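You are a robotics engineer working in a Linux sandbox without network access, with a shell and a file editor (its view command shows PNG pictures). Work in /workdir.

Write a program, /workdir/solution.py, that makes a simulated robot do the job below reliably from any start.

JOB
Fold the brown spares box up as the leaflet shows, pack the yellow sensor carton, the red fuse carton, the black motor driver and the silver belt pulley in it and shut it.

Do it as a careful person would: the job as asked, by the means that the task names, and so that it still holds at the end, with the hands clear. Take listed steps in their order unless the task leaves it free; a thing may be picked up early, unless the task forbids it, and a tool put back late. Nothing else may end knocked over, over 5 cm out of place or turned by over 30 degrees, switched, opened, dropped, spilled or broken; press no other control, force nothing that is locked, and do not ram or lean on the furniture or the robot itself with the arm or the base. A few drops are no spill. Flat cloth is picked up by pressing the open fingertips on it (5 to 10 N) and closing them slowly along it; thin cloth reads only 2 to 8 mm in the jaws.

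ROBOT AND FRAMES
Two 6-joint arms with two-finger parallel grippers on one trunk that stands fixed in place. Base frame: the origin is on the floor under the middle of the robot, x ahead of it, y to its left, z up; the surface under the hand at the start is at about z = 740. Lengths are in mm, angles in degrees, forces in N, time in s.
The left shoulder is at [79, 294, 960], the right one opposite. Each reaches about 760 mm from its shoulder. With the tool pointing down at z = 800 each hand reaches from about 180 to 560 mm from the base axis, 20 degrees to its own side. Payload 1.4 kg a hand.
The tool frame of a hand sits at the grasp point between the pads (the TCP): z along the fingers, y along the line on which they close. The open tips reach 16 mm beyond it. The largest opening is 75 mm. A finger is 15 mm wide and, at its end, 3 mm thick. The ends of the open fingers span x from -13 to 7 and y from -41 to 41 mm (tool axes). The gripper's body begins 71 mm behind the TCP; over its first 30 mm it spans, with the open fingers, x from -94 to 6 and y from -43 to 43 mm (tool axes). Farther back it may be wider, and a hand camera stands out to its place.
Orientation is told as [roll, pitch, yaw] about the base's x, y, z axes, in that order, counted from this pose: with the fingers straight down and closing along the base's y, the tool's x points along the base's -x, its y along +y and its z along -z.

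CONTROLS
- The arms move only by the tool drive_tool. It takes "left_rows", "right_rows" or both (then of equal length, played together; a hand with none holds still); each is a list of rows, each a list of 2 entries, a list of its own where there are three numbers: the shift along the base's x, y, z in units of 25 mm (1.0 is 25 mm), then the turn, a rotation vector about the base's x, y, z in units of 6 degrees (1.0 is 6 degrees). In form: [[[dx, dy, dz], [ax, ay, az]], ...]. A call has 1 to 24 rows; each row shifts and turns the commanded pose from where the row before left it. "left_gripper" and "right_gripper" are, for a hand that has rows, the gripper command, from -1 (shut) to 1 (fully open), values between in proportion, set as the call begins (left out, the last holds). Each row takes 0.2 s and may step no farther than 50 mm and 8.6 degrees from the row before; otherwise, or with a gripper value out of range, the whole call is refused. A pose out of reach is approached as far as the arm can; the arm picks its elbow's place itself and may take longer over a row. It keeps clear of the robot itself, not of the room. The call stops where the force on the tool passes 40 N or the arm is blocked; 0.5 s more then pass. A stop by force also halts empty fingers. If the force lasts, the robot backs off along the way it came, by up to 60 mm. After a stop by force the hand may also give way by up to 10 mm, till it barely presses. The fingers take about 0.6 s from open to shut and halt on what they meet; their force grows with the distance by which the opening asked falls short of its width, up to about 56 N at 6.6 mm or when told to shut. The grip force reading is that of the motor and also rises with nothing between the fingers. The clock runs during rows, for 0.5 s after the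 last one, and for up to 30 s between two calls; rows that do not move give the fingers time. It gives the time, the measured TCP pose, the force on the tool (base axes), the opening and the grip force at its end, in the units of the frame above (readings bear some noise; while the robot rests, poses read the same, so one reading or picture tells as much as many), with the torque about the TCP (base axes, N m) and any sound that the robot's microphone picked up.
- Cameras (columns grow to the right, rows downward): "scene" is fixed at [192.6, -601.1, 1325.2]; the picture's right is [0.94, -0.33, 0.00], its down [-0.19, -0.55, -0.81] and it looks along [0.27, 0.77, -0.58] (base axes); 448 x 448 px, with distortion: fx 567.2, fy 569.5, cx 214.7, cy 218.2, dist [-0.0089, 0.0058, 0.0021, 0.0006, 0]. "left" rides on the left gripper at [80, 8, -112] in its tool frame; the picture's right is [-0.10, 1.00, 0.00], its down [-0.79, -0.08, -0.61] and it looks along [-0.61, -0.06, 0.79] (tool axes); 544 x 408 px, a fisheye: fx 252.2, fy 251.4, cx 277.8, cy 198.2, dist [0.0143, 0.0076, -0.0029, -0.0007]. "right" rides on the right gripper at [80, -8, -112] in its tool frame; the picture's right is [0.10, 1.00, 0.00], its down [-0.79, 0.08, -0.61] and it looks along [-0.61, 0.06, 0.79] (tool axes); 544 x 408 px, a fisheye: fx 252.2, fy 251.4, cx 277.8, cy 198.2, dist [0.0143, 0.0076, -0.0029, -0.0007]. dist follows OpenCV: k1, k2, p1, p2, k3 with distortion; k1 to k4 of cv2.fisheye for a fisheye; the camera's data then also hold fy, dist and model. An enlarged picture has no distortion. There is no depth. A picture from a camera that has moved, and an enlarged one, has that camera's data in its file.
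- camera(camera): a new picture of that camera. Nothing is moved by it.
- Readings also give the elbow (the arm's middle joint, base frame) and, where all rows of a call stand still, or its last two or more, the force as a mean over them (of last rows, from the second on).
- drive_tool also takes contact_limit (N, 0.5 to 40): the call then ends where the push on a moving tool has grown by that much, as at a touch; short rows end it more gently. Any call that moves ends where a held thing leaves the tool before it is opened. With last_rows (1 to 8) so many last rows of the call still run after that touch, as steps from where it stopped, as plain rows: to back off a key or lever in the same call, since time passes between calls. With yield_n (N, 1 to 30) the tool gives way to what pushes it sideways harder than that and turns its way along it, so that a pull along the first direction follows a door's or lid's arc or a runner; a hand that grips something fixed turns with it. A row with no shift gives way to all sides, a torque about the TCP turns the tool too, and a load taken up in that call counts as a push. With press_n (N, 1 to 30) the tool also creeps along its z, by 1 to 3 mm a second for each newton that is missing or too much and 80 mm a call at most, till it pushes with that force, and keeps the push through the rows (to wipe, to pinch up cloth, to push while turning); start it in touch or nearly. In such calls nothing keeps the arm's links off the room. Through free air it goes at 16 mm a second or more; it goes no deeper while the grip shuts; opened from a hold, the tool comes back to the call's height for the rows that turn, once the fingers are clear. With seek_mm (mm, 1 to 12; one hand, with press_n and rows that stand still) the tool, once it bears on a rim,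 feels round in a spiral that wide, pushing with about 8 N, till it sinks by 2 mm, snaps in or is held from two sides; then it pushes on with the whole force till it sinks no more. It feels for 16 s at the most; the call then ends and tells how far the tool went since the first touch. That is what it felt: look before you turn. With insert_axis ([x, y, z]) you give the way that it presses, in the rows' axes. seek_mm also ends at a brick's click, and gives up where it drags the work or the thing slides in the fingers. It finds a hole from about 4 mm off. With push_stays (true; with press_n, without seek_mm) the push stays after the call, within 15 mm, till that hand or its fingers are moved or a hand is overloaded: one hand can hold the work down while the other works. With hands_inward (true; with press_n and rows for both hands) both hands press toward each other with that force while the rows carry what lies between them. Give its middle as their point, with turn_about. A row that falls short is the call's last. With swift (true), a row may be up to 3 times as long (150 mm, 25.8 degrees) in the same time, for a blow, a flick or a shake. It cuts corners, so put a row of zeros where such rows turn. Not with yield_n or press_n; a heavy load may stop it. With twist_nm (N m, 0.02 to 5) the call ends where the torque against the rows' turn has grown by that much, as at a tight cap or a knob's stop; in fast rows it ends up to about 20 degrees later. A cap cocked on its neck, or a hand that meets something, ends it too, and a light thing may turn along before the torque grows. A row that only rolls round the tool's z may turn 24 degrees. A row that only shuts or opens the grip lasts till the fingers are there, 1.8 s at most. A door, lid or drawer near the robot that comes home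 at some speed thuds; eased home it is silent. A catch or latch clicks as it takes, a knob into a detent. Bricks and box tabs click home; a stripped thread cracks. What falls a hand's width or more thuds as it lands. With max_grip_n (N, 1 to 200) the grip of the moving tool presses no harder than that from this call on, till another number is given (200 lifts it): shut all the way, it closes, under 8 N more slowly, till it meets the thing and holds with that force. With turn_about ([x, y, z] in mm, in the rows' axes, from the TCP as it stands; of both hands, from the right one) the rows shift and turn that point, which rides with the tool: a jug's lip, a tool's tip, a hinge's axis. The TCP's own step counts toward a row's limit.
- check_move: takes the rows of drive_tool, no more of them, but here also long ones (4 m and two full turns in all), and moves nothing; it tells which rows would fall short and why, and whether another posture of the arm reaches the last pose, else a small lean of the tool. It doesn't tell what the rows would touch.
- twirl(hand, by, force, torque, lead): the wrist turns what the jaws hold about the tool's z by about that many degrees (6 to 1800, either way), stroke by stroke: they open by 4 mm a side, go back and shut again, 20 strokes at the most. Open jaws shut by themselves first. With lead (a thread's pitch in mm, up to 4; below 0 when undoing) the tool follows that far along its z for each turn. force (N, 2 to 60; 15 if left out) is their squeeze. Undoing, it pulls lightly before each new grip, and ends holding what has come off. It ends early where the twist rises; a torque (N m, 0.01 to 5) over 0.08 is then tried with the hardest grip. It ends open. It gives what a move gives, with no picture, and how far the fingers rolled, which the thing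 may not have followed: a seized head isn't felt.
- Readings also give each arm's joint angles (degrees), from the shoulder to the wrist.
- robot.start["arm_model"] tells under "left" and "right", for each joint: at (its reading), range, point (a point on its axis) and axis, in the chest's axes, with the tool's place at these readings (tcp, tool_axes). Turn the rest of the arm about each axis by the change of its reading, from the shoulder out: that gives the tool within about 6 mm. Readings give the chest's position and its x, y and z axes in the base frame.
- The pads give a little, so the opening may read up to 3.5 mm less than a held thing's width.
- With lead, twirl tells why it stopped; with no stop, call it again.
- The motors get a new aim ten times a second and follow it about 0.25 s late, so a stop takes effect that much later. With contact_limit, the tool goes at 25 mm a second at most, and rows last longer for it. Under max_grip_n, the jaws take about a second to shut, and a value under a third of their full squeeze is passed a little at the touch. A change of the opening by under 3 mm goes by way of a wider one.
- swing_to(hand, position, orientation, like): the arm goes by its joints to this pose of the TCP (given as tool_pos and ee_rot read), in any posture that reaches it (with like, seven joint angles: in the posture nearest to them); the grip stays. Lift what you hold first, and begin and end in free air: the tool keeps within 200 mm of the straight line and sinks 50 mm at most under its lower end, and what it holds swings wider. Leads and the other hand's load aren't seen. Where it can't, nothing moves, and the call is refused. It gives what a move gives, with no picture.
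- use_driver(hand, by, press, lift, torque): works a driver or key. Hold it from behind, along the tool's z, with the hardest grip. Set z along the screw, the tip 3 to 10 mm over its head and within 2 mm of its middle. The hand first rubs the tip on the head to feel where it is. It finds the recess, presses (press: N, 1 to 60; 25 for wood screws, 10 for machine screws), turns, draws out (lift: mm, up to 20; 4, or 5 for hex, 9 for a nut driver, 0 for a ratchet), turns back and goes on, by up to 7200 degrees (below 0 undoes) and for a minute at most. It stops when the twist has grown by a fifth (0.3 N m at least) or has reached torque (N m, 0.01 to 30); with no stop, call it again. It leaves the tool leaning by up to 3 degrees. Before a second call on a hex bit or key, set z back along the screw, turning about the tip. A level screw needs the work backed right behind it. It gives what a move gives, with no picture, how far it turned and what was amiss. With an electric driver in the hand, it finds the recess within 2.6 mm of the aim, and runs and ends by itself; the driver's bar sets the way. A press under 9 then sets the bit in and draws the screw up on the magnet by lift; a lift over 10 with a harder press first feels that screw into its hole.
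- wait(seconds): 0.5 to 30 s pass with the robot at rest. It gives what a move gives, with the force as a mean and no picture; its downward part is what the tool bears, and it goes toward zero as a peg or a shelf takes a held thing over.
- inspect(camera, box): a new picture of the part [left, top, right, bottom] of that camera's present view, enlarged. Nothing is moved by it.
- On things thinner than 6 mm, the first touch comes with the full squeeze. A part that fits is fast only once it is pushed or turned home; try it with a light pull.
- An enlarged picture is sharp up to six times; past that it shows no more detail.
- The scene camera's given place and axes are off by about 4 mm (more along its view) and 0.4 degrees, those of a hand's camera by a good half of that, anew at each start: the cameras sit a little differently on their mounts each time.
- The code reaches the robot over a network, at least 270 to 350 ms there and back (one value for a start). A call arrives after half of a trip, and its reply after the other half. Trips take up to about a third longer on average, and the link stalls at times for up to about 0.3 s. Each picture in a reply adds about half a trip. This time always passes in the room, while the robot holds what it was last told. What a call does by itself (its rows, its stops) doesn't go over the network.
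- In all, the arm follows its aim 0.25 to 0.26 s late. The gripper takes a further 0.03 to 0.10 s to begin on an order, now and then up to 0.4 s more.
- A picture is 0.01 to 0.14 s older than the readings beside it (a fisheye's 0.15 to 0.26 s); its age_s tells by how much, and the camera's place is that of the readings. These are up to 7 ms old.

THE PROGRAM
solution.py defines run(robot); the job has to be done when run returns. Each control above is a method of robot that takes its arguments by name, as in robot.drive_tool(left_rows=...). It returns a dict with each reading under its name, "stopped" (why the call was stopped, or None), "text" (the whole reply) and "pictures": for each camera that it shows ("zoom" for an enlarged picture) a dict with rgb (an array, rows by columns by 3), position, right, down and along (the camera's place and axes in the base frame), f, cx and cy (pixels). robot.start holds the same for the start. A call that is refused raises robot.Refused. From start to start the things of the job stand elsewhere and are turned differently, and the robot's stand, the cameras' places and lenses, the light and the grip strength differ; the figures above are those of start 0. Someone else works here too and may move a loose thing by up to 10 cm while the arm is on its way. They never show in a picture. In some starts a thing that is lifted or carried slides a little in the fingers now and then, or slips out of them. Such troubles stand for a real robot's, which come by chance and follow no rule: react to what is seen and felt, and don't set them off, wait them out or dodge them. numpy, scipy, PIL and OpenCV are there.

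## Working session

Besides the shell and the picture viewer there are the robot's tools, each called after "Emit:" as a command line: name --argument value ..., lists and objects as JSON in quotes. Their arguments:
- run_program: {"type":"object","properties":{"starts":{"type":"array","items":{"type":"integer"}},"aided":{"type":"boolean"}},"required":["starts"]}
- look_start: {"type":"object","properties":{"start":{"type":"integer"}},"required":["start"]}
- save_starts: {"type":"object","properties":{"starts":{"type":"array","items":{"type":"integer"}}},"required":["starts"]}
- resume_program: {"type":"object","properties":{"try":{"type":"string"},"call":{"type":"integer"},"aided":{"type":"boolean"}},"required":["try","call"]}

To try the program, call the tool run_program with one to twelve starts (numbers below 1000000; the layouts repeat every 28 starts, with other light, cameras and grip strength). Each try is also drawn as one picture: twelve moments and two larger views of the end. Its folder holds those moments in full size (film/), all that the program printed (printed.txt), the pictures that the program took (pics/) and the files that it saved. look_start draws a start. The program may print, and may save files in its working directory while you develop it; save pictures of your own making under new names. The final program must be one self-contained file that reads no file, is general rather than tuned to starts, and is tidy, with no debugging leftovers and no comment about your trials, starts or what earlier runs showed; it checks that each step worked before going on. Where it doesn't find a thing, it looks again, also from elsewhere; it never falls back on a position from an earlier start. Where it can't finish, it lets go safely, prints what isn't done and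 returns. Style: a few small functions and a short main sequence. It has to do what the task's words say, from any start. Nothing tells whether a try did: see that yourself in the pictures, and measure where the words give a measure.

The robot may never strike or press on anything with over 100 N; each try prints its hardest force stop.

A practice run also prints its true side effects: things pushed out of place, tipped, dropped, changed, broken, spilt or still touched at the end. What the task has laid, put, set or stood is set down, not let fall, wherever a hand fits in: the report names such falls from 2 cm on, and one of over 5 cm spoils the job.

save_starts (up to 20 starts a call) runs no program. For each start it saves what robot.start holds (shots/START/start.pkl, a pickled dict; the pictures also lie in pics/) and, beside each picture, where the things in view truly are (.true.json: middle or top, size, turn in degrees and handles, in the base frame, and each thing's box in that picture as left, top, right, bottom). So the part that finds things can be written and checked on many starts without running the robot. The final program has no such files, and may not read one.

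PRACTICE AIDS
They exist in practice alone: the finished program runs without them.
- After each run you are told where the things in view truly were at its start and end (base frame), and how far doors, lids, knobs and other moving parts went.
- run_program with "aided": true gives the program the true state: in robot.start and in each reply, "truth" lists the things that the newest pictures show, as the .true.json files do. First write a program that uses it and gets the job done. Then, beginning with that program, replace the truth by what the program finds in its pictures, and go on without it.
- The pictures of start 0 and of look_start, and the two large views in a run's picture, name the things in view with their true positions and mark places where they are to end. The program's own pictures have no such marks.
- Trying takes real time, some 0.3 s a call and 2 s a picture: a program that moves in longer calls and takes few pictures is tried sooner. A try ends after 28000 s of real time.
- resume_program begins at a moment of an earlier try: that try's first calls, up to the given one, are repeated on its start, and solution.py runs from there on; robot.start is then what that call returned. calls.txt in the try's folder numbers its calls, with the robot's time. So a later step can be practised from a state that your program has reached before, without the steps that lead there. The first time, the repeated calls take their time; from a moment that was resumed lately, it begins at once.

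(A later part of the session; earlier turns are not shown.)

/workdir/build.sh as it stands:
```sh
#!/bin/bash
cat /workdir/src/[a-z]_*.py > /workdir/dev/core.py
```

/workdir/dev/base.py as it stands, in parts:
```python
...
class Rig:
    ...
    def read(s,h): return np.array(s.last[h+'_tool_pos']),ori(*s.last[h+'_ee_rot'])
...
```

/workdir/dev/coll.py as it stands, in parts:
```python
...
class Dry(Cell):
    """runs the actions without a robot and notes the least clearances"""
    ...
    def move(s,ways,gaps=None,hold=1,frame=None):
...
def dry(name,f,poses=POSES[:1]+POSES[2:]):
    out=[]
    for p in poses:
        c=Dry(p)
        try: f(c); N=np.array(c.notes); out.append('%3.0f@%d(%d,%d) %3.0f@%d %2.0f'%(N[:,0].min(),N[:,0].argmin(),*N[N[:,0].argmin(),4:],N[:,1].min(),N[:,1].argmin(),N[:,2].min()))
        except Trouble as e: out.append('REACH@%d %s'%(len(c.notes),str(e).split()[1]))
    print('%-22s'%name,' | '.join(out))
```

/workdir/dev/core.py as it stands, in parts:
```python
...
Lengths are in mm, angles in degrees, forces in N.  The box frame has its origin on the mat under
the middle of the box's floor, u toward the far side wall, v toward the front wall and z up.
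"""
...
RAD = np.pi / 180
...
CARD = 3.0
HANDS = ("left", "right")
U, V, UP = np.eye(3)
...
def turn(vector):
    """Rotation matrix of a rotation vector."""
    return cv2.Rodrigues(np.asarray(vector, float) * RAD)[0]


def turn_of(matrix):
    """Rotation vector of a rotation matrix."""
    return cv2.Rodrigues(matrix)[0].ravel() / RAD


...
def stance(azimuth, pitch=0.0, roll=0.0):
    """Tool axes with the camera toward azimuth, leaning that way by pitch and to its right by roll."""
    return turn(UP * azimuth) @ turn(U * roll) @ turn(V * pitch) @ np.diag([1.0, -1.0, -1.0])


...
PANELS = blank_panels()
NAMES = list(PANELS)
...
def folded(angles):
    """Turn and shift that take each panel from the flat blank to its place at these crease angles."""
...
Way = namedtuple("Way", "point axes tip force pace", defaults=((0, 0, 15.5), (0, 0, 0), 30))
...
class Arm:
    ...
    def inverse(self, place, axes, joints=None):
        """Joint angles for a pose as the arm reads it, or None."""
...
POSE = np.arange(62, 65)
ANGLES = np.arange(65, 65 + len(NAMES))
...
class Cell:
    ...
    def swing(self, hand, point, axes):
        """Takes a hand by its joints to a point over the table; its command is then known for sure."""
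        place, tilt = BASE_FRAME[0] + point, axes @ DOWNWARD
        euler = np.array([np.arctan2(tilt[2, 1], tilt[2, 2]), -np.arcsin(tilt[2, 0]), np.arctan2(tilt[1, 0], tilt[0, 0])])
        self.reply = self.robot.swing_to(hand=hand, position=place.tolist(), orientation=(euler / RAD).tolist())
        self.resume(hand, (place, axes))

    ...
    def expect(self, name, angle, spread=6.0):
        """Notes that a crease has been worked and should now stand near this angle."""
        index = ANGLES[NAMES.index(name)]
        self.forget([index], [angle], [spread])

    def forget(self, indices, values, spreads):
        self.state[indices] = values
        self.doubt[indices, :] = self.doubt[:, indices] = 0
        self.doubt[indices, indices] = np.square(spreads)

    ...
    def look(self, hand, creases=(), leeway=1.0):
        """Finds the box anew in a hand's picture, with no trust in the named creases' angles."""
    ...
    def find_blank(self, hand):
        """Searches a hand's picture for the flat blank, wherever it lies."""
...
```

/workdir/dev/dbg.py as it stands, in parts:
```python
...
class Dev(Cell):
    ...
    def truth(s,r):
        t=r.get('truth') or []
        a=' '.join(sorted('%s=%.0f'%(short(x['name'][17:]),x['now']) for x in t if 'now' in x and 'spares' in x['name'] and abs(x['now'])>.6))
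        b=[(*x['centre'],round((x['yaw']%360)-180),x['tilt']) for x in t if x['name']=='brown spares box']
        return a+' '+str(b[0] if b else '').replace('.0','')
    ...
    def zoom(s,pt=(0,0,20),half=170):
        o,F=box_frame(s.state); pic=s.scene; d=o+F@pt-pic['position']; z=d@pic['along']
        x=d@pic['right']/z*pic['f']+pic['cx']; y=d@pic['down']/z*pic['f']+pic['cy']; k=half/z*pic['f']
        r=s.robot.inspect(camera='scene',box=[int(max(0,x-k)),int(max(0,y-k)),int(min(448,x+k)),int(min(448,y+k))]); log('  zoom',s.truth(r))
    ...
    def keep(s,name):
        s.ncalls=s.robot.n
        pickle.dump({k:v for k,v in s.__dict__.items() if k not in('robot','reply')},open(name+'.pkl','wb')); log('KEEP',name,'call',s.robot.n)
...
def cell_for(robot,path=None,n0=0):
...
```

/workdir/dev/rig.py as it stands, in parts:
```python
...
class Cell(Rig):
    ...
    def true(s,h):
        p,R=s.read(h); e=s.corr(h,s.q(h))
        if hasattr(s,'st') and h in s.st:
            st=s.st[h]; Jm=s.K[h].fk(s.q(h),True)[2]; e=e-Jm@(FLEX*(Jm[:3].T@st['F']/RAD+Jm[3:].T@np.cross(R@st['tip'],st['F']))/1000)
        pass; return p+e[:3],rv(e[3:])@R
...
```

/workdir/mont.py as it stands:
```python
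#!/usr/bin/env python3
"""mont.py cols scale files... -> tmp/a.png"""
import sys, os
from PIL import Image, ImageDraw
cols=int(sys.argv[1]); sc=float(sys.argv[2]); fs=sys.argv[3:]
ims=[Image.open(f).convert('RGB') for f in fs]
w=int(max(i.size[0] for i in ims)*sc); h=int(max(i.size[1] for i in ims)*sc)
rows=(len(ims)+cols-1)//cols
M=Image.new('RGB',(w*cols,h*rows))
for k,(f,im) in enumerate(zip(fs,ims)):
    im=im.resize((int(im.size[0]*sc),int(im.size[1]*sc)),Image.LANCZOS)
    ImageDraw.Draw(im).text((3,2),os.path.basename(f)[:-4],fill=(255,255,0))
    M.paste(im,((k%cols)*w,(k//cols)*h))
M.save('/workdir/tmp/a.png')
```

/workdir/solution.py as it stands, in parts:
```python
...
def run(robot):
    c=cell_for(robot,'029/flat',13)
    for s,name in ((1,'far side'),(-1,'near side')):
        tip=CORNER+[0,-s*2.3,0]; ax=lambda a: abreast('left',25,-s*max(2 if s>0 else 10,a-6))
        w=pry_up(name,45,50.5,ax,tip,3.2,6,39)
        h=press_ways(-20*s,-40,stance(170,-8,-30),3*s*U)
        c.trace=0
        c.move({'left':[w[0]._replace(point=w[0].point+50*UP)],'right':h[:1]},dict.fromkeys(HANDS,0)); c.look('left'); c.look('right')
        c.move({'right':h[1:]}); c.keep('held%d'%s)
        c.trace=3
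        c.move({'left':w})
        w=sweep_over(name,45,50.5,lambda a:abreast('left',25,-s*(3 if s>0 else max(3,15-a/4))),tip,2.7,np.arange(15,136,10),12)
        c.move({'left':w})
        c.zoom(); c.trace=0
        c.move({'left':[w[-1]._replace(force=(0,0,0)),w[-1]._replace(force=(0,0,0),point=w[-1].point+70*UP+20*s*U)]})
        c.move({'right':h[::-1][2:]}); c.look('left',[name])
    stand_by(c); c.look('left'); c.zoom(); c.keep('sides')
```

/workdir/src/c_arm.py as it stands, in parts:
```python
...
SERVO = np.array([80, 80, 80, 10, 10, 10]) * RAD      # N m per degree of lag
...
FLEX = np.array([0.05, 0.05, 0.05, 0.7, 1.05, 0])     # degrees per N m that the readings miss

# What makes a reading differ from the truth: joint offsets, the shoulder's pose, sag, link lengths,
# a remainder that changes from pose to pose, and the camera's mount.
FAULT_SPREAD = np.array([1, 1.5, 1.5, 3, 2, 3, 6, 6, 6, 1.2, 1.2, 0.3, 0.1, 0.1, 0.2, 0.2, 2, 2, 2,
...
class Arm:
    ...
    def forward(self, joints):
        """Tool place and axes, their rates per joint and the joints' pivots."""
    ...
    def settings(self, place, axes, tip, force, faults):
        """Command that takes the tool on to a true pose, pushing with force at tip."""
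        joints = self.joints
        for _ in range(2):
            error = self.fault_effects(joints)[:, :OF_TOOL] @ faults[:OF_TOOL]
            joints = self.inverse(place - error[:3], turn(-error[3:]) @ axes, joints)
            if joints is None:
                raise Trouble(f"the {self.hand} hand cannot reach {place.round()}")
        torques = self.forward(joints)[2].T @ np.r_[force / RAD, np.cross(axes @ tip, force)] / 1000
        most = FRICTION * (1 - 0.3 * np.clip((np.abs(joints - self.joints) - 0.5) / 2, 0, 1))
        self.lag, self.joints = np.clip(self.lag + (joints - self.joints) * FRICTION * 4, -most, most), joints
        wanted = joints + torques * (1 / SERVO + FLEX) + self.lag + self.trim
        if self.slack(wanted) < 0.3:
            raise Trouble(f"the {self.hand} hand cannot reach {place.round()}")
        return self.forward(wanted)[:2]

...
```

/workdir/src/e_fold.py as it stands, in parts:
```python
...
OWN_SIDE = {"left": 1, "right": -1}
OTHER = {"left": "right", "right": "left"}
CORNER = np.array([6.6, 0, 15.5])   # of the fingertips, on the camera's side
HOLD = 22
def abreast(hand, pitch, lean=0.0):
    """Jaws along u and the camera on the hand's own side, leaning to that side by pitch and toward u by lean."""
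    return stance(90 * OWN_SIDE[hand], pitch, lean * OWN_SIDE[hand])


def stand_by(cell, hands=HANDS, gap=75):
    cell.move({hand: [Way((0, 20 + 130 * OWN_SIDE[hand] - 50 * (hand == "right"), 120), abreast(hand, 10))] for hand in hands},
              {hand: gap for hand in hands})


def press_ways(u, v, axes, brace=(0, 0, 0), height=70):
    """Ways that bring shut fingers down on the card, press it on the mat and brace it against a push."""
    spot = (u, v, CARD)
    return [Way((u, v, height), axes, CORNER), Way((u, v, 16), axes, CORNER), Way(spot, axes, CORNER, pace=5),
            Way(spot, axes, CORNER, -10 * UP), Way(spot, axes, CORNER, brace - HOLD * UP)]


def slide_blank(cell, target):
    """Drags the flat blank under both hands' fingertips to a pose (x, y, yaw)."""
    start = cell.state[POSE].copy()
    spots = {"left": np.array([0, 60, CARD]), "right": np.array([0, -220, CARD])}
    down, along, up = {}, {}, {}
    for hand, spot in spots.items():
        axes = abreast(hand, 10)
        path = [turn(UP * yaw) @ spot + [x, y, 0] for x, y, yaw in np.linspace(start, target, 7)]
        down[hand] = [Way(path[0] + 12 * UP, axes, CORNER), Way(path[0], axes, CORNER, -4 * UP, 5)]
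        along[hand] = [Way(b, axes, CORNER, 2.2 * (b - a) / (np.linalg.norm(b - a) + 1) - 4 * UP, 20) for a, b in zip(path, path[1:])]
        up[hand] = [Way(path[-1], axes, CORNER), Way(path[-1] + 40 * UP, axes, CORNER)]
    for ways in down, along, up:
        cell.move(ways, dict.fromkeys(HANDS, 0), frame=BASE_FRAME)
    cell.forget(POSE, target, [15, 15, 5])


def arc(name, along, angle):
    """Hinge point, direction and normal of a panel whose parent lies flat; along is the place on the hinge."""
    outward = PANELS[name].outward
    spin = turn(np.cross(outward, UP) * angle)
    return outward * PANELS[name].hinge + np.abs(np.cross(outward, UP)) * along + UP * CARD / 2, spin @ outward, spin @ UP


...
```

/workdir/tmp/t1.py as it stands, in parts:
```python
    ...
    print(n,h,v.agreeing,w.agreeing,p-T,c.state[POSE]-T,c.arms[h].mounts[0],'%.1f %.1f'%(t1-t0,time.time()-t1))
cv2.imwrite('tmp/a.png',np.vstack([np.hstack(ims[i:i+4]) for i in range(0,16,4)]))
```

```bash
cd /workdir && python3 - <<'E'
s=open('src/e_fold.py').read()
i=s.index('def arc(')
s=s[:i]+'''class Leaf:
    """A panel whose parent lies flat, and the shut fingers that fold it up by its rim."""

    def __init__(self, name, hand, length, lift, pitch):
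        self.name, self.hand, self.length, self.lift, self.pitch = name, hand, length, lift, pitch
        self.outward = PANELS[name].outward
        self.tip = CORNER - 2.3 * V * np.sign(self.axes(0)[:, 1] @ self.outward)

    def axes(self, lean):
        """Jaws across the crease, leaning toward it."""
        if self.outward[0]:
            return abreast(self.hand, self.pitch, -self.outward[0] * lean)
        return stance(180, self.pitch, -self.outward[1] * lean)

    def rim(self, along, angle):
        """The lower edge of the rim at a crease angle, and the panel's direction and normal."""
        crease = np.cross(self.outward, UP)
        radial, normal = turn(crease * angle) @ self.outward, turn(crease * angle) @ UP
        hinge = self.outward * PANELS[self.name].hinge + np.abs(crease) * along + UP * CARD / 2
        return hinge + radial * self.length - normal * CARD / 2, radial, normal

    def way(self, point, lean, force=(0, 0, 0), pace=30):
        return Way(point, self.axes(lean), self.tip, force, pace)

    def above(self, along):
        return self.way(self.rim(along, 0)[0] + 11 * self.outward + 70 * UP, 3)

    def pry(self, along):
        """Ways that push the flat rim toward its crease and carry it up by friction, to leave it raised a little."""
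        rim, push = self.rim(along, 0)[0], -3 * self.lift * self.outward
        ways = [self.way(rim + 11 * self.outward + 16 * UP, 3), self.way(rim + 10 * self.outward, 3, pace=5),
                self.way(rim + 10 * self.outward, 3, -2.5 * UP), self.way(rim + 3 * self.outward, 3, -3 * self.outward - 2.5 * UP),
                self.way(rim, 3, push - 2.5 * UP), self.way(rim, 3, push)]
        for angle in np.arange(4, 45, 4):
            rim, radial, normal = self.rim(along, angle)
            force = self.lift * (min(angle / 13, 1) * normal - np.interp(angle, [24, 44], [3, 2.2]) * radial)
            ways.append(self.way(rim + 2 * UP, np.clip(angle - 10, 3, 20), force))
        return ways + [self.way(rim + 22 * self.outward, 10, pace=8)]

    def sweep(self, along, first, last, lean=3):
        """Ways that catch the raised rim on the finger's face and fold the panel over."""
        rim = self.rim(along, 0)[0]
        ways = [self.way(rim + 14 * self.outward + 20 * UP, 3), self.way(rim + 14 * self.outward, 3, pace=8)]
        for angle in np.arange(first, last + 1, 10):
            rim, radial, normal = self.rim(along, angle)
            point = rim - 13 * self.rim(along, max(angle, 105))[1]
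            force = normal * np.interp(angle, [30, 135], [1, 1.7]) - np.clip(1 / np.tan(min(angle + 5, 90) * RAD), 0, 2) * radial
            ways.append(self.way(np.r_[point[:2], max(point[2], 0)], np.interp(angle, [45, 115], [3, lean]), self.lift * force))
        return ways + [self.way(point, lean), self.way(point + 25 * self.outward + 55 * UP, lean)]
'''
open('src/e_fold.py','w').write(s)
E
./build.sh; cat > tmp/t4.py <<'E'
import sys; sys.path.insert(0,'dev')
from coll import *
def side(s,a1,a2,fp,hu,hv,az,hp,hr):
    def f(c):
        L=Leaf('far side' if s>0 else 'near side','left',50.5,3,fp); h=press_ways(hu,hv,stance(az,hp,-hr),5*s*U)
        c.move({'left':[L.above(a1)],'right':h[:1]}); c.notes.clear(); c.move({'right':h[1:]}); c.move({'left':L.pry(a1)})
        c.move({'left':L.sweep(a2,15,135)})
    return f
P=[(350,70,0),(335,70,-8),(395,50,5)]
for s in (1,-1):
  for a in [(25,50,25,-50*s,-25,170,5,25),(25,50,25,-50*s,-25,150,0,25),(25,50,25,-50*s,-25,190,5,25),(35,50,25,-50*s,-25,160,0,28),(25,50,30,-50*s,-25,160,0,28)]: dry(str((s,)+a).replace(' ',''),side(s,*a),P)
E
time python3 tmp/t4.py
```

```text
(1,25,50,25,-50,-25,170,5,25)  30@1(7,19)  13@0 41 |  29@1(7,19) -10@0 37 |  30@1(7,19)  63@0 35
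(1,25,50,25,-50,-25,150,0,25)  44@1(7,19)  14@0 40 |  44@2(7,21)  -6@1 29 |  42@1(7,19)  62@0 35
(1,25,50,25,-50,-25,190,5,25)   8@1(7,19)  33@0 41 |   8@1(7,19)   6@0 37 |   9@1(6,19)  87@0 35
(1,35,50,25,-50,-25,160,0,28)  46@2(7,19)  15@0 41 |  46@2(7,21)  -8@0 37 |  54@2(7,19)  65@0 35
(1,25,50,30,-50,-25,160,0,28)  56@1(7,19)  15@0 44 |  56@2(7,19)  -8@0 40 |  56@1(7,19)  65@0 39
(-1,25,50,25,50,-25,170,5,25)  48@1(6,25)   2@2 20 |  56@1(6,13) -12@1 18 |  46@1(6,25)  40@2 31
(-1,25,50,25,50,-25,150,0,25)  46@1(6,13)   2@2 20 |  46@1(6,13) -12@1 18 |  46@1(6,25)  40@2 31
(-1,25,50,25,50,-25,190,5,25)  61@1(6,25)   2@2 20 |  60@1(6,25) -12@1 18 |  73@1(6,25)  40@2 31
(-1,35,50,25,50,-25,160,0,28)  58@1(6,13)   2@2 20 |  58@1(6,13) -10@1 18 |  58@1(6,13)  40@2 31
(-1,25,50,30,50,-25,160,0,28)  61@1(6,13)   2@1 17 |  60@1(6,13) -10@1 15 |  60@1(6,13)  40@2 27
real	0m9.792s
user	0m9.770s
sys	0m0.036s
```

```bash
cd /workdir && cat > tmp/lay.py <<'E'
import json,glob,numpy as np,cv2,sys
sys.path.insert(0,'dev')
from core import *
im=np.full((2*330,7*215,3),255,'u1')
for n in range(14):
    T={}
    for f in glob.glob(f'shots/{n}/pics/*.true.json'):
        for t in json.load(open(f))['things']: T[t['name']+(str(round(t['centre'][1]/30)) if 'lead' in t['name'] or 'plug' in t['name'] else '')]=t
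    o=np.array([(n%7)*215-40,(n//7)*330+150]); P=lambda p:tuple((o+np.array([p[0],-p[1]])/3).astype(int).tolist())
    b=T['brown spares box']; R=turn(UP*(b['yaw']+180))[:2,:2]
    for p in PANELS.values():
        cv2.polylines(im,[np.array([P(R@q+b['centre'][:2]) for q in p.outline])],True,(60,110,160))
        cv2.polylines(im,[np.array([P(np.array(q)+[370,70]) for q in p.outline])],True,(200,200,200))
    s=''
    for k,t in T.items():
        if 'spares' in k or 'centre' not in t: continue
        if 'corners' in t: cv2.polylines(im,[np.array([P(q) for q in t['corners']])],True,(0,200,200))
        elif 'size' in t:
            R=turn(UP*t['yaw'])[:2,:2]; cv2.polylines(im,[np.array([P(R@(np.array(q)*t['size'][:2]/2)+t['centre'][:2]) for q in((1,1),(1,-1),(-1,-1),(-1,1))])],True,(0,0,255) if 'plug' not in k else (0,200,200))
        if 'lead' not in k and 'plug' not in k: s+=' %s(%d,%d)'%(k.split()[0][:3],*t['centre'][:2])
    cv2.putText(im,str(n),P((160,420)),0,.5,(0,0,0)); print(n,s)
cv2.imwrite('tmp/a.png',im)
E
python3 tmp/lay.py
```

```text
0  yel(525,171) red(554,65) bla(544,-33) sil(548,-133)
1  yel(604,112) red(580,247) bla(607,-100) sil(600,-18)
2  yel(515,234) red(556,-49) bla(563,-129) sil(467,-233)
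3  yel(584,162) red(583,-48) bla(570,-255) sil(564,50)
4  yel(443,269) red(472,111) bla(540,26) sil(563,-193)
5  yel(631,-34) red(623,75) bla(603,-148) sil(553,-315)
6  yel(493,223) red(535,74) bla(527,-67) sil(494,-179)
7  yel(525,206) red(516,-243) bla(501,15) sil(518,-130)
8  yel(568,211) red(578,-61) bla(530,-191) sil(590,90)
9  yel(570,225) red(559,81) bla(539,-68) sil(473,-204)
10  yel(565,170) red(617,71) bla(631,-19) sil(624,-140)
11  yel(332,390) red(440,315) bla(533,214) sil(583,93)
12  yel(512,217) red(534,-28) bla(511,-107) sil(425,-218)
13  yel(388,397) red(529,251) bla(501,38) sil(530,-85)
```

View /workdir/tmp/a.png

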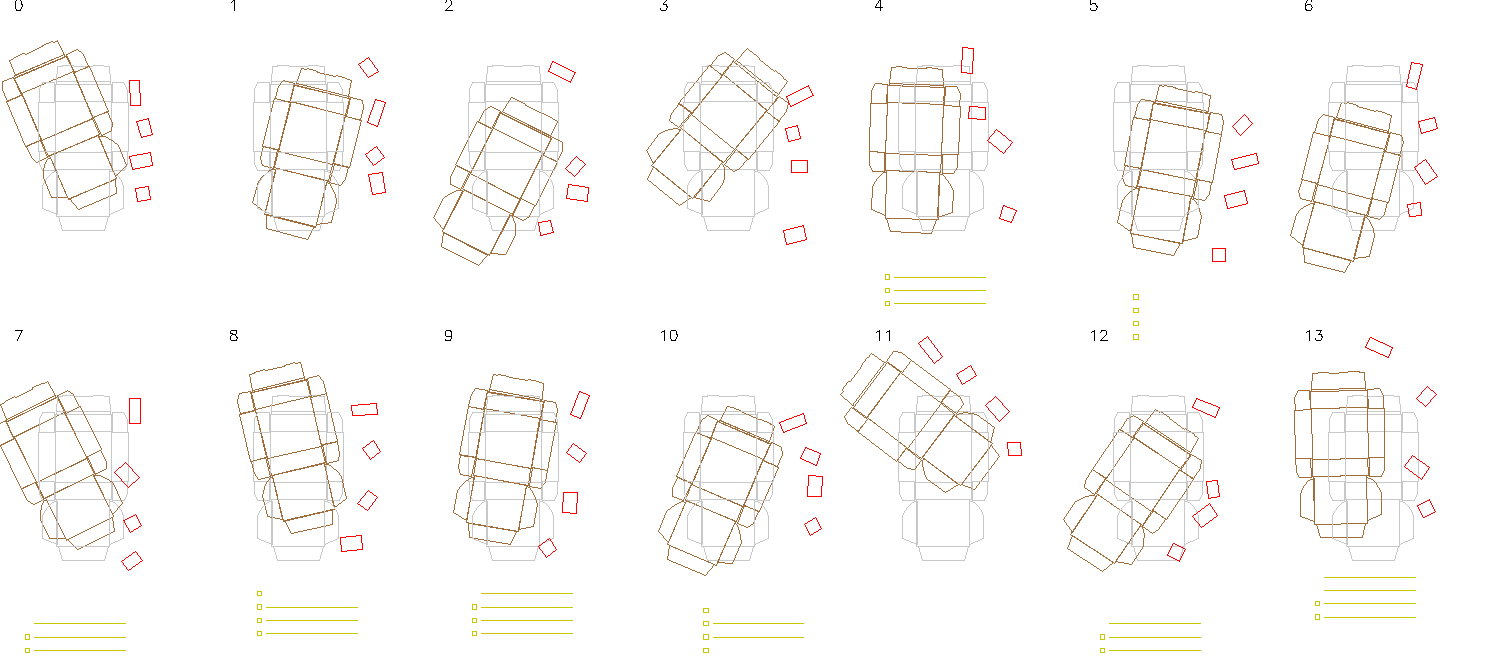

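```bash
cd /workdir && python3 - <<'E'
s=open('src/e_fold.py').read()
s=s.replace("2.2 * (b - a) / (np.linalg.norm(b - a) + 1)","3.2 * (b - a) / (np.linalg.norm(b - a) + 0.5)")
s=s.replace('''        return self.way(self.rim(along, 0)[0] + 11 * self.outward + 70 * UP, 3)''','''        return self.way(self.rim(along, 0)[0] + 11 * self.outward + 70 * UP, 6)''')
s=s.replace("self.outward + 16 * UP, 3)","self.outward + 16 * UP, 6)").replace("10 * self.outward, 3,","10 * self.outward, 6,").replace("14 * self.outward + 20 * UP, 3), self.way(rim + 14 * self.outward, 3,","12 * self.outward + 20 * UP, 8), self.way(rim + 12 * self.outward, 6,")
s+='''

def raise_side(cell, sign):
    leaf = Leaf("far side" if sign > 0 else "near side", "left", 50.5, 3.0, 27)
    hold = press_ways(-50 * sign, -25, stance(160, 2, -26), 5 * sign * U)
    cell.move({"left": [leaf.above(25)], "right": hold[:1]}, dict.fromkeys(HANDS, 0))
    cell.look("right")
    cell.look("left")
    cell.move({"right": hold[1:]})
    cell.move({"left": leaf.pry(25)})
    cell.move({"left": leaf.sweep(45, 15, 135)})
    cell.move({"right": hold[2::-1]})
    cell.look("left", [leaf.name])
'''
open('src/e_fold.py','w').write(s)
E
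./build.sh; cat > solution.py <<'E'
import sys; sys.path.insert(0,'/workdir/dev')
from dbg import *
def run(robot):
    c=cell_for(robot)
    c.swing('left',np.array([320,190,170]),stance(170)); c.swing('right',np.array([320,-130,170]),stance(190))
    c.find_blank('left'); c.look('right')
    stand_by(c); slide_blank(c,np.array([372,70,0])); stand_by(c); c.look('left',leeway=10); c.look('right'); c.keep('flat')
    c.trace=4
    for s in (1,-1): raise_side(c,s)
    stand_by(c); c.look('left'); c.zoom(); c.keep('sides')
E
```

```text
(no output)
```

Emit:
run_program --starts '[8]' --aided true

```text
start 8: the program crashed; ended at 58 s after 31 calls; force stops 0; side effects: spares box is still touched; picture: runs/032_start8/film.png
truly, at the start (base frame, mm): brown spares box middle [341.0, 157.0, 741.0], turned -167.0 degrees; yellow sensor carton middle [568.0, 211.0, 750.0], turned 4.0 degrees; brown spares box inside top [341.0, 155.0, 743.0], turned -167.0 degrees; red fuse carton middle [578.0, -61.0, 750.0], turned -129.0 degrees; black motor driver middle [530.0, -191.0, 749.0], turned 4.0 degrees; silver belt pulley middle [590.0, 90.0, 750.0], turned -145.0 degrees; yellow plug middle [253.0, -421.0, 746.0], turned -90.0 degrees; yellow plug middle [253.0, -461.0, 746.0], turned -90.0 degrees; yellow plug middle [253.0, -381.0, 746.0], turned -90.0 degrees; yellow plug middle [253.0, -341.0, 746.0], turned -90.0 degrees; brown spares box right side middle [234.0, 133.0, 741.0], turned to -0.0 degrees (shut 90.0, open 0.0); yellow lead middle [410.0, -422.0, 743.0]; yellow lead middle [410.0, -462.0, 743.0]; yellow lead middle [410.0, -382.0, 743.0]; brown spares box front wall middle [318.0, 257.0, 741.0], turned to -0.0 degrees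 (shut 90.0, open 0.0); brown spares box right front ear middle [211.0, 233.0, 741.0], turned to -0.0 degrees (shut 90.0, open 0.0)
truly, at the end (base frame, mm): brown spares box middle [347.0, 89.0, 741.0], turned -173.0 degrees; yellow sensor carton middle [568.0, 211.0, 750.0], turned 4.0 degrees; brown spares box inside top [347.0, 87.0, 743.0], turned -173.0 degrees; red fuse carton middle [578.0, -61.0, 750.0], turned -129.0 degrees; black motor driver middle [530.0, -191.0, 749.0], turned 4.0 degrees; silver belt pulley middle [590.0, 90.0, 750.0], turned -145.0 degrees; brown spares box left side middle [441.0, 100.0, 765.0], turned to 66.7 degrees (shut 90.0, open 0.0); brown spares box left back ear middle [453.0, -1.0, 765.0], turned to -1.0 degrees (shut 90.0, open 0.0); brown spares box back wall middle [359.0, -12.0, 742.0], turned to 0.2 degrees (shut 90.0, open 0.0); brown spares box right side middle [238.0, 76.0, 742.0], turned to 0.2 degrees (shut 90.0, open 0.0); brown spares box right front ear middle [226.0, 178.0, 742.0], turned to 0.3 degrees (shut 90.0, open 0.0); brown spares box left front ear middle [429.0, 202.0, 765.0], turned to -1.0 degrees (shut 90.0, open 0.0); brown spares box front wall middle [335.0, 191.0, 742.0], turned to 0.1 degrees (shut 90.0, open 0.0); brown spares box right back ear middle [251.0, -25.0, 742.0], turned to 0.2 degrees (shut 90.0, open 0.0); brown spares box lid middle [371.0, -109.0, 742.0], turned to -0.2 degrees (shut 90.0, open 0.0); brown spares box wall top middle [331.0, 219.0, 742.0], turned to 0.0 degrees (shut 90.0, open 0.0)
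truly, parts that move: brown spares box right side turns from 90 (shut) to 0 (open) degrees: -0 at the start, -0 to 0.2 on the way, 0.2 at the end; brown spares box front wall turns from 90 (shut) to 0 (open) degrees: -0 at the start, -0 to 0.3 on the way, 0.1 at the end; brown spares box right front ear turns from 90 (shut) to 0 (open) degrees: -0 at the start, -0 to 0.3 on the way, 0.3 at the end; brown spares box wall top turns from 90 (shut) to 0 (open) degrees: -0 at the start, -0 to -0 on the way, 0 at the end; brown spares box inner wall turns from 90 (shut) to 0 (open) degrees: -0 at the start, -0 to -0 on the way, 0 at the end; brown spares box left side turns from 90 (shut) to 0 (open) degrees: -0 at the start, -0 to 114.3 on the way, 66.7 at the end; brown spares box back wall turns from 90 (shut) to 0 (open) degrees: -0 at the start, -0 to 0.2 on the way, 0.2 at the end; brown spares box left front ear turns from 90 (shut) to 0 (open) degrees: -0 at the start, -1 to 0.1 on the way, -1 at the end
Traceback (most recent call last):
  File "solution.py", line 9, in run
    for s in (1,-1): raise_side(c,s)
                     ~~~~~~~~~~^^^^^
  File "/workdir/dev/core.py", line 650, in raise_side
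    cell.move({"right": hold[1:]})
    ~~~~~~~~~^^^^^^^^^^^^^^^^^^^^^
  File "/workdir/dev/dbg.py", line 26, in move
    try: Cell.move(s,ways,gaps,hold,frame)
         ~~~~~~~~~^^^^^^^^^^^^^^^^^^^^^^^^
  File "/workdir/dev/core.py", line 453, in move
    raise Trouble(self.reply["stopped"] or "a move fell short")
core.Trouble: stopped in row 13 (right hand): the arm was blocked (hand on something outside); the commanded pose is now the measured one
```

```bash
cd /workdir && ./lg
```

```text
/workdir/runs/032_start8
 look 1 l 274 [342.1 157.2 8.4] 
 look 2 r 309 [347.5 155.7 13.1] 
t9 l [0 150 120] e[-1.2 -0.2 1.] g74.8 r [0 -160 120] e[-1. -1.5 1.3] g74.6 (341, 157, 741, 13, 0)
t12 l [334 214 3] e[-8. 1.3 -2.6] g0.4 r [397 -59 3] e[-4. -4.5 -2.1] g0.0 (341, 157, 741, 13, 0)
t14 l [372 130 3] e[10.8 -16.9 -2.] g0.4 r [372 -150 3] e[-9.6 -9.6 -2.3] g0.0 (351, 86, 742, 4, 0)
t16 l [372 130 43] e[-0. -2.2 0.5] g0.4 r [372 -150 43] e[0.7 -0.4 -0.6] g0.0 (351, 86, 742, 4, 0)
t18 l [0 150 120] e[-1.5 1. -1.5] g75.0 r [0 -160 120] e[-1.2 0.7 -0.8] g74.9 (351, 86, 742, 4, 0)
 look 3 l 224 [360.4 84.3 4.8] 
 look 4 r 229 [360.2 84.8 3.8] 
KEEP flat call 11
t23 l [146 25 70] e[-2.1 2. 0.9] g0.0 r [-50 -25 70] e[-2.4 -1.5 -2.6] g0.0 (351, 86, 742, 4, 0)
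 look 5 r 266 [358.8 83.4 4.7] 
 look 6 l 192 [355.8 83.5 4.5] 
t28 r [-50 -25 3] e[1. -7.7 -5.4] g0.0 (350, 86, 741, 4, 0)
t30 l [138 25 0] e[-1.7 0.5 -1.] g0.0 (351, 86, 741, 4, 0)
t33 l [134 25 9] e[-5.1 -0.5 -4.4] g0.0 FS=6 (351, 86, 741, 5, 0)
t34 l [131 25 23] e[-8.9 7.1 -8.7] g0.0 FS=18 (347, 89, 741, 7, 0)
t36 l [124 25 35] e[-7.8 7.3 -9.9] g0.0 FS=33 (347, 89, 741, 7, 0)
t38 l [143 25 36] e[3.5 -0.2 4.1] g0.0 FS=12 (347, 89, 741, 7, 0)
t40 l [134 45 9] e[-7.2 -1. -4.1] g0.0 FS=17 (347, 89, 741, 7, 0)
t42 l [110 45 34] e[-1.1 -2.2 -2.9] g0.0 FS=54 (347, 89, 741, 7, 0)
t44 l [76 45 38] e[-12.5 -2.4 -1.] g0.0 FS=110 (347, 89, 741, 7, 0)
t46 l [59 45 29] e[5.6 -1.6 3.5] g0.0 FBE=-1 FFE=-1 FS=114 (347, 89, 741, 7, 0)
t47 l [84 45 84] e[4.6 -2.6 -0.9] g0.0 FBE=-1 FFE=-1 FS=67 (347, 89, 741, 7, 0)
t50 r [-50 -25 70] e[1.6 2.6 1.7] g0.0 FBE=-1 FFE=-1 FS=67 (347, 89, 741, 7, 0)
 look 7 l 191 [353.5 87.7 7.2] FS=68
t53 l [-146 25 70] e[-0.4 0.2 2.] g0.0 r [50 -25 70] e[-0.1 -1.4 2.4] g0.0 FBE=-1 FFE=-1 FS=67 (347, 89, 741, 7, 0)
 look 8 r 159 [354.2 87.4 6.7] FS=69
 look 9 l 191 [351. 89.5 6.7] FS=69
TROUBLE stopped in row 13 (right hand): the arm was blocked (hand on something outside); the commanded pose is now the measured one []
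000_left 000_right 000_scene 003_left 004_right 012_left 013_right 016_right 017_left 034_left 036_right 037_left 
```

```bash
cd /workdir && ls runs/032_start8 runs/032_start8/film; tail -3 runs/032_start8/calls.txt | cut -c1-400; grep -l blocked runs/*/calls.txt runs/*/log.txt runs/*/printed.txt 2>/dev/null; ./mont.py 2 1 runs/032_start8/film/$(ls runs/032_start8/film | tail -1) runs/032_start8/film/$(ls runs/032_start8/film | tail -2 | head -1)
```

```text
runs/032_start8:
calls.txt
film
film.png
flat.pkl
log.txt
pics
printed.txt
solution.py

runs/032_start8/film:
00_0s.png
01_9s.png
02_16s.png
03_16s.png
04_23s.png
05_31s.png
06_36s.png
07_42s.png
08_50s.png
09_50s.png
10_58s.png
11_58s.png
29 53.4 s camera
30 54.0 s camera
31 58.1 s drive_tool
runs/032_start8/log.txt
runs/032_start8/printed.txt
```

View /workdir/tmp/a.png

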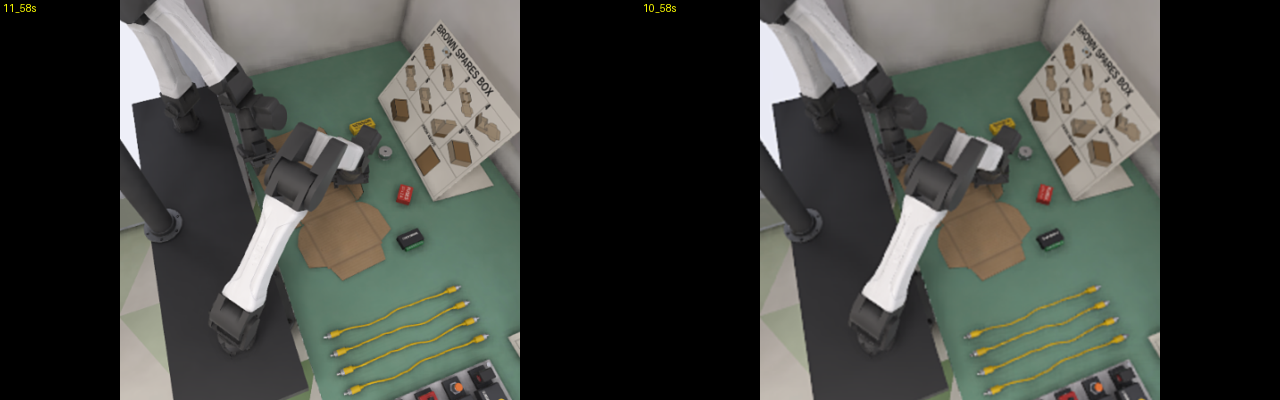

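```bash
cd /workdir && cat > tmp/t5.py <<'E'
import sys; sys.path.insert(0,'dev')
from coll import *
np.set_printoptions(precision=1,suppress=True)
def t(name,pose,ways):
    c=Dry(pose); c.move({'right':ways}); a=c.arms['right']
    print(name,a.inverse(*a.command)-a.joints,np.linalg.norm(a.command[0]-a.goal[0]).round(),np.linalg.norm(turn_of(a.command[1]@a.goal[1].T)).round())
t('ok',(358,70,-3),press_ways(-20,-40,stance(170,-8,-30),3*U))
t('ok',(355,75,-1),press_ways(20,-40,stance(170,-8,-30),-3*U))
t('ok',(356,83,4),press_ways(-50,-25,stance(160,2,-26),5*U))
t('BAD',(351,89,7),press_ways(50,-25,stance(160,2,-26),-5*U))
L=Leaf('far side','left',50.5,3,27); c=Dry((356,83,4)); c.move({'left':L.pry(25)[:10]}); a=c.arms['left']
print(a.inverse(*a.command)-a.joints,np.linalg.norm(a.command[0]-a.goal[0]).round(),np.linalg.norm(turn_of(a.command[1]@a.goal[1].T)).round())
E
python3 tmp/t5.py
```

```text
ok [-0.5  7.3  3.5  1.2 18.1 -2.7] 112.0 21.0
ok [ 1.1  8.6  5.1  6.5 13.8 -3. ] 137.0 23.0
ok [-1.   7.2  3.6  5.  15.8 -2. ] 117.0 22.0
BAD [ 1.5  9.8  6.5 14.7  8.6 -2.9] 180.0 31.0
[ 1.8  0.4  3.1 13.5 -4.8  3.3] 88.0 19.0
```

```bash
cd /workdir && python3 - <<'E'
s=open('src/c_arm.py').read()
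s=s.replace('''        wanted = joints + torques * (1 / SERVO + FLEX) + self.lag + self.trim
''','''        spring = torques * (1 / SERVO + FLEX)
        stretch = np.linalg.norm((rates @ spring).reshape(2, 3), axis=1) / MOST_STRETCH
        wanted = joints + spring / max(1, *stretch) + self.lag + self.trim
''').replace('''        torques = self.forward(joints)[2].T @ np.r_''','''        rates = self.forward(joints)[2]
        torques = rates.T @ np.r_''').replace('''
# What makes a reading''','''MOST_STRETCH = 130, 23                                 # of the command beyond the tool; more reads as blocked

# What makes a reading''')
open('src/c_arm.py','w').write(s)
s=open('src/e_fold.py').read()
i=s.index('def raise_side')
s=s[:i].replace('''def press_ways(u, v, axes, brace=(0, 0, 0), height=70):''','''def press_ways(u, v, axes, force, height=75):''').replace('''"""Ways that bring shut fingers down on the card, press it on the mat and brace it against a push."""''','''"""Ways that bring shut fingers down on the card and hold it on the mat with a force."""''').replace("Way(spot, axes, CORNER, -10 * UP), Way(spot, axes, CORNER, brace - HOLD * UP)]","Way(spot, axes, CORNER, force * UP / 2), Way(spot, axes, CORNER, force)]").replace("np.interp(angle, [30, 135], [1, 1.7])","np.interp(angle, [60, 135], [1, 2.2])")
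s+='''def holding(hand, lean):
    """Jaws along v and the camera toward the robot, leaning to the hand's own side."""
    return stance(180 + 20 * OWN_SIDE[hand], 0, lean * OWN_SIDE[hand])


def raise_side(cell, sign):
    leaf = Leaf("far side" if sign > 0 else "near side", "left", 50.5, 3.0, 27)
    hold = press_ways(-42 * sign, -20, holding("right", 24), 6 * sign * U - HOLD * UP)
    cell.move({"left": [leaf.above(20)], "right": hold[:1]}, dict.fromkeys(HANDS, 0))
    cell.look("right")
    cell.look("left")
    cell.move({"right": hold[1:]})
    cell.move({"left": leaf.pry(20) + [leaf.above(45)]})
    cell.look("left", [leaf.name], 4)
    cell.move({"left": leaf.sweep(45, 15, 135)})
    cell.move({"right": hold[2::-1]})
    cell.look("left", [leaf.name])


def on_panel(cell, name, point, angle):
    """Box-frame place of a point of the flat blank, and its panel's turn, were that panel's crease at an angle."""
    angles, k = cell.state[ANGLES].copy(), NAMES.index(name)
    angles[k] = angle
    turns, shifts = folded(angles)
    return turns[k] @ point + shifts[k], turns[k]


def ear_ways(cell, name, hand):
    """Ways that lead an ear round with shut fingers until it nearly lies on its side wall."""
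    sign, end = np.sign(PANELS[name].outline[0])
    axes, middle, ways = abreast(hand, 20), (1, 0, 15.5), []
    for angle in [-15, *range(0, 151, 15)]:
        height, radius = np.interp(angle, [90, 150], [118, 102]), np.interp(angle, [0, 90], [36, 42])
        point, spin = on_panel(cell, name, (sign * height, end * (73 + radius), -5), angle)
        ways.append(Way(point, axes, middle, spin @ UP * np.interp(angle, [0, 15, 90, 150], [0, 1.2, 1.2, 1.8]), 15))
    free = on_panel(cell, name, (sign * 115, end * 125, -8), 125)[0]
    return [ways[0]._replace(point=ways[0].point + 45 * UP, pace=30), *ways, Way(free, axes, middle, pace=15), Way(free + 55 * UP, axes, middle)]


def turn_ears_in(cell, end):
    worker = "left" if end == "front" else "right"
    holder = OTHER[worker]
    hold = press_ways(-10, 25 * OWN_SIDE[holder], holding(holder, 22), -12 * UP)
    cell.move({worker: [Way((0, 110 * OWN_SIDE[worker], 100), abreast(worker, 20))], holder: hold[:1]}, dict.fromkeys(HANDS, 0))
    cell.look(worker)
    cell.move({holder: hold[1:]})
    for side in "far", "near":
        name = f"{side} {end} ear"
        cell.move({worker: ear_ways(cell, name, worker)})
        cell.expect(name, 80, 15)
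        cell.look(worker)
    cell.move({holder: hold[2::-1]})
'''
open('src/e_fold.py','w').write(s)
E
./build.sh; cat > tmp/t4.py <<'E'
import sys; sys.path.insert(0,'dev')
from coll import *
P=[(372,70,0),(360,85,7),(385,55,-6)]
for s in (1,-1): dry('side%d'%s,lambda c:raise_side(c,s),P)
def ears(e):
    def f(c):
        c.expect('far side',75); c.expect('near side',75); turn_ears_in(c,e)
    return f
for e in ('front','back'): dry(e,ears(e),P)
E
python3 tmp/t4.py
```

```text
side1                   25@4(7,19)  49@1 38 |  28@4(7,19)  45@1 40 |  22@2(7,19)  57@1 28
side-1                  19@4(6,13)  28@2 27 |  17@4(6,13)   9@3 22 |  19@4(6,13)  45@2 33
front                   19@2(7,19)  63@3 28 |  24@2(7,19)  35@3 22 |  17@2(7,19)  83@3 30
back                    25@2(21,6)  64@3 34 |  22@2(21,6)  56@2 27 |  28@4(13,7)  62@3 38
```

```bash
cd /workdir && cat > solution.py <<'E'
import sys; sys.path.insert(0,'/workdir/dev')
from dbg import *
def run(robot):
    c=cell_for(robot,'032/flat')
    for s in (1,-1): raise_side(c,s)
    c.zoom(); c.keep('sides')
    c.trace=3
    turn_ears_in(c,'front'); c.zoom(); c.keep('fears')
    c.trace=0
    turn_ears_in(c,'back'); stand_by(c); c.look('left'); c.zoom(); c.keep('ears')
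E
```

```text
(no output)
```

Emit:
resume_program --try "032_start8" --call 11 --aided true

```text
start 8: the program crashed; ended at 56 s after 16 calls; force stops 0; side effects: spares box is still touched; picture: runs/033_start8/film.png
truly, at the start (base frame, mm): brown spares box middle [341.0, 157.0, 741.0], turned -167.0 degrees; yellow sensor carton middle [568.0, 211.0, 750.0], turned 4.0 degrees; brown spares box inside top [341.0, 155.0, 743.0], turned -167.0 degrees; red fuse carton middle [578.0, -61.0, 750.0], turned -129.0 degrees; black motor driver middle [530.0, -191.0, 749.0], turned 4.0 degrees; silver belt pulley middle [590.0, 90.0, 750.0], turned -145.0 degrees; yellow plug middle [253.0, -421.0, 746.0], turned -90.0 degrees; yellow plug middle [253.0, -461.0, 746.0], turned -90.0 degrees; yellow plug middle [253.0, -381.0, 746.0], turned -90.0 degrees; yellow plug middle [253.0, -341.0, 746.0], turned -90.0 degrees; brown spares box right side middle [234.0, 133.0, 741.0], turned to -0.0 degrees (shut 90.0, open 0.0); yellow lead middle [410.0, -422.0, 743.0]; yellow lead middle [410.0, -462.0, 743.0]; yellow lead middle [410.0, -382.0, 743.0]; brown spares box front wall middle [318.0, 257.0, 741.0], turned to -0.0 degrees (shut 90.0, open 0.0); brown spares box right front ear middle [211.0, 233.0, 741.0], turned to -0.0 degrees (shut 90.0, open 0.0)
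truly, at the end (base frame, mm): brown spares box middle [347.0, 89.0, 741.0], turned -174.0 degrees; yellow sensor carton middle [568.0, 211.0, 750.0], turned 4.0 degrees; brown spares box inside top [347.0, 88.0, 743.0], turned -174.0 degrees; red fuse carton middle [578.0, -61.0, 750.0], turned -129.0 degrees; black motor driver middle [530.0, -191.0, 749.0], turned 4.0 degrees; silver belt pulley middle [590.0, 90.0, 750.0], turned -145.0 degrees; brown spares box right side middle [238.0, 78.0, 742.0], turned to 0.1 degrees (shut 90.0, open 0.0); brown spares box left side middle [440.0, 99.0, 765.0], turned to 68.7 degrees (shut 90.0, open 0.0); brown spares box back wall middle [358.0, -12.0, 741.0], turned to 0.1 degrees (shut 90.0, open 0.0); brown spares box left back ear middle [451.0, -2.0, 765.0], turned to -1.2 degrees (shut 90.0, open 0.0); brown spares box right front ear middle [228.0, 180.0, 742.0], turned to 0.1 degrees (shut 90.0, open 0.0); brown spares box right back ear middle [249.0, -23.0, 742.0], turned to 0.2 degrees (shut 90.0, open 0.0); brown spares box front wall middle [337.0, 191.0, 742.0], turned to 0.0 degrees (shut 90.0, open 0.0); brown spares box left front ear middle [430.0, 201.0, 765.0], turned to -1.2 degrees (shut 90.0, open 0.0); brown spares box wall top middle [334.0, 220.0, 742.0], turned to 0.0 degrees (shut 90.0, open 0.0); brown spares box lid middle [368.0, -109.0, 742.0], turned to -0.1 degrees (shut 90.0, open 0.0)
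truly, parts that move: brown spares box right side turns from 90 (shut) to 0 (open) degrees: -0 at the start, -0 to 0.1 on the way, 0.1 at the end; brown spares box front wall turns from 90 (shut) to 0 (open) degrees: -0 at the start, -0 to 0.1 on the way, 0 at the end; brown spares box right front ear turns from 90 (shut) to 0 (open) degrees: -0 at the start, -0 to 0.1 on the way, 0.1 at the end; brown spares box wall top turns from 90 (shut) to 0 (open) degrees: -0 at the start, -0 to -0 on the way, 0 at the end; brown spares box inner wall turns from 90 (shut) to 0 (open) degrees: -0 at the start, -0 to -0 on the way, 0 at the end; brown spares box left side turns from 90 (shut) to 0 (open) degrees: -0 at the start, -0 to 116.4 on the way, 68.7 at the end; brown spares box back wall turns from 90 (shut) to 0 (open) degrees: -0 at the start, -0.1 to 0.1 on the way, 0.1 at the end; brown spares box left front ear turns from 90 (shut) to 0 (open) degrees: -0 at the start, -1.2 to 0.1 on the way, -1.2 at the end
Traceback (most recent call last):
  File "solution.py", line 5, in run
    for s in (1,-1): raise_side(c,s)
                     ~~~~~~~~~~^^^^^
  File "/workdir/dev/core.py", line 660, in raise_side
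    cell.move({"left": leaf.pry(20) + [leaf.above(45)]})
    ~~~~~~~~~^^^^^^^^^^^^^^^^^^^^^^^^^^^^^^^^^^^^^^^^^^^
  File "/workdir/dev/dbg.py", line 26, in move
    try: Cell.move(s,ways,gaps,hold,frame)
         ~~~~~~~~~^^^^^^^^^^^^^^^^^^^^^^^^
  File "/workdir/dev/core.py", line 457, in move
    raise Trouble(self.reply["stopped"] or "a move fell short")
core.Trouble: a move fell short
```

```bash
cd /workdir && ./lg
```

```text
/workdir/runs/033_start8
t23 l [146 20 70] e[-1.5 3. 0.9] g0.0 r [-42 -20 75] e[-2. -1. -3.1] g0.1 (347, 89, 742, 6, 0)
 look 1 r 256 [357.3 83.6 5.7] 
 look 2 l 197 [352.6 84.7 5.7] 
t27 r [-42 -20 3] e[1.5 -7.1 -4.7] g0.1 (347, 89, 741, 6, 0)
t35 l [146 45 70] e[-1.7 2. -5.6] g0.0 FS=16 (347, 89, 741, 6, 0)
 look 3 l 107 [352.2 86.5 6.4] FS=13
t43 l [84 45 84] e[0.2 -1.3 -0.4] g0.0 FBE=-1 FFE=-1 FS=69 (347, 89, 741, 6, 0)
t46 r [-42 -20 75] e[2.4 1.6 2.2] g0.1 FBE=-1 FFE=-1 FS=69 (347, 89, 741, 6, 0)
 look 4 l 194 [352.3 87.6 6.4] FS=70
t49 l [-146 20 70] e[0.6 0.2 1.5] g0.0 r [42 -20 75] e[2. -1.3 3.5] g0.1 FBE=-1 FFE=-1 FS=69 (347, 89, 741, 6, 0)
 look 5 r 161 [353. 87.6 5.8] FS=71
 look 6 l 190 [350.5 90.1 5.8] FS=70
t54 r [42 -20 3] e[-9.5 -5.4 -6.9] g0.1 FBE=-1 FFE=-1 FS=69 (347, 89, 741, 6, 0)
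TROUBLE a move fell short ["left hand out of reach, approached as far as the arm can: row 3 (row 3: the arm would meet the robot's body; short by 4.0 mm and 0.0 degrees)"]
014_right 017_right 018_left 023_left 028_left 031_right 032_left 
```

```bash
cd /workdir && python3 - <<'E'
s=open('src/e_fold.py').read()
s=s.replace('''    cell.forget(POSE, target, [15, 15, 5])
''','''    cell.forget(POSE, start + 0.8 * (target - start), [15, 15, 5])


def place_blank(cell, target):
    """Slides the blank until it lies where both hands can work round it."""
    for _ in range(4):
        miss = target - cell.state[POSE]
        if (np.abs(miss) < [9, 15, 4]).all():
            return
        stand_by(cell)
        slide_blank(cell, target + miss / 4)
        stand_by(cell)
        cell.look("left", leeway=10)
        cell.look("right")
''')
s=s.replace('''    cell.move({"left": leaf.sweep(45, 15, 135)})
''','''    ways = leaf.sweep(45, 15, 135)
    cell.move({"left": ways[:-4]})
    cell.move({"left": ways[-4:-2]}, hold=3)
    cell.move({"left": ways[-2:]})
''').replace("np.interp(angle, [60, 135], [1, 2.2])","np.interp(angle, [60, 135], [1, 2.8])")
open('src/e_fold.py','w').write(s)
E
./build.sh; cat > solution.py <<'E'
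import sys; sys.path.insert(0,'/workdir/dev')
from dbg import *
def run(robot):
    c=cell_for(robot)
    c.swing('left',np.array([320,190,170]),stance(170)); c.swing('right',np.array([320,-130,170]),stance(190))
    c.find_blank('left'); c.look('right')
    place_blank(c,np.array([385,70,0])); c.keep('flat')
    for s in (1,-1): raise_side(c,s)
    c.zoom(); c.keep('sides')
    c.trace=3
    turn_ears_in(c,'front'); c.zoom(); c.keep('fears')
    c.trace=0
    turn_ears_in(c,'back'); stand_by(c); c.look('left'); c.zoom(); c.keep('ears')
E
```

```text
(no output)
```

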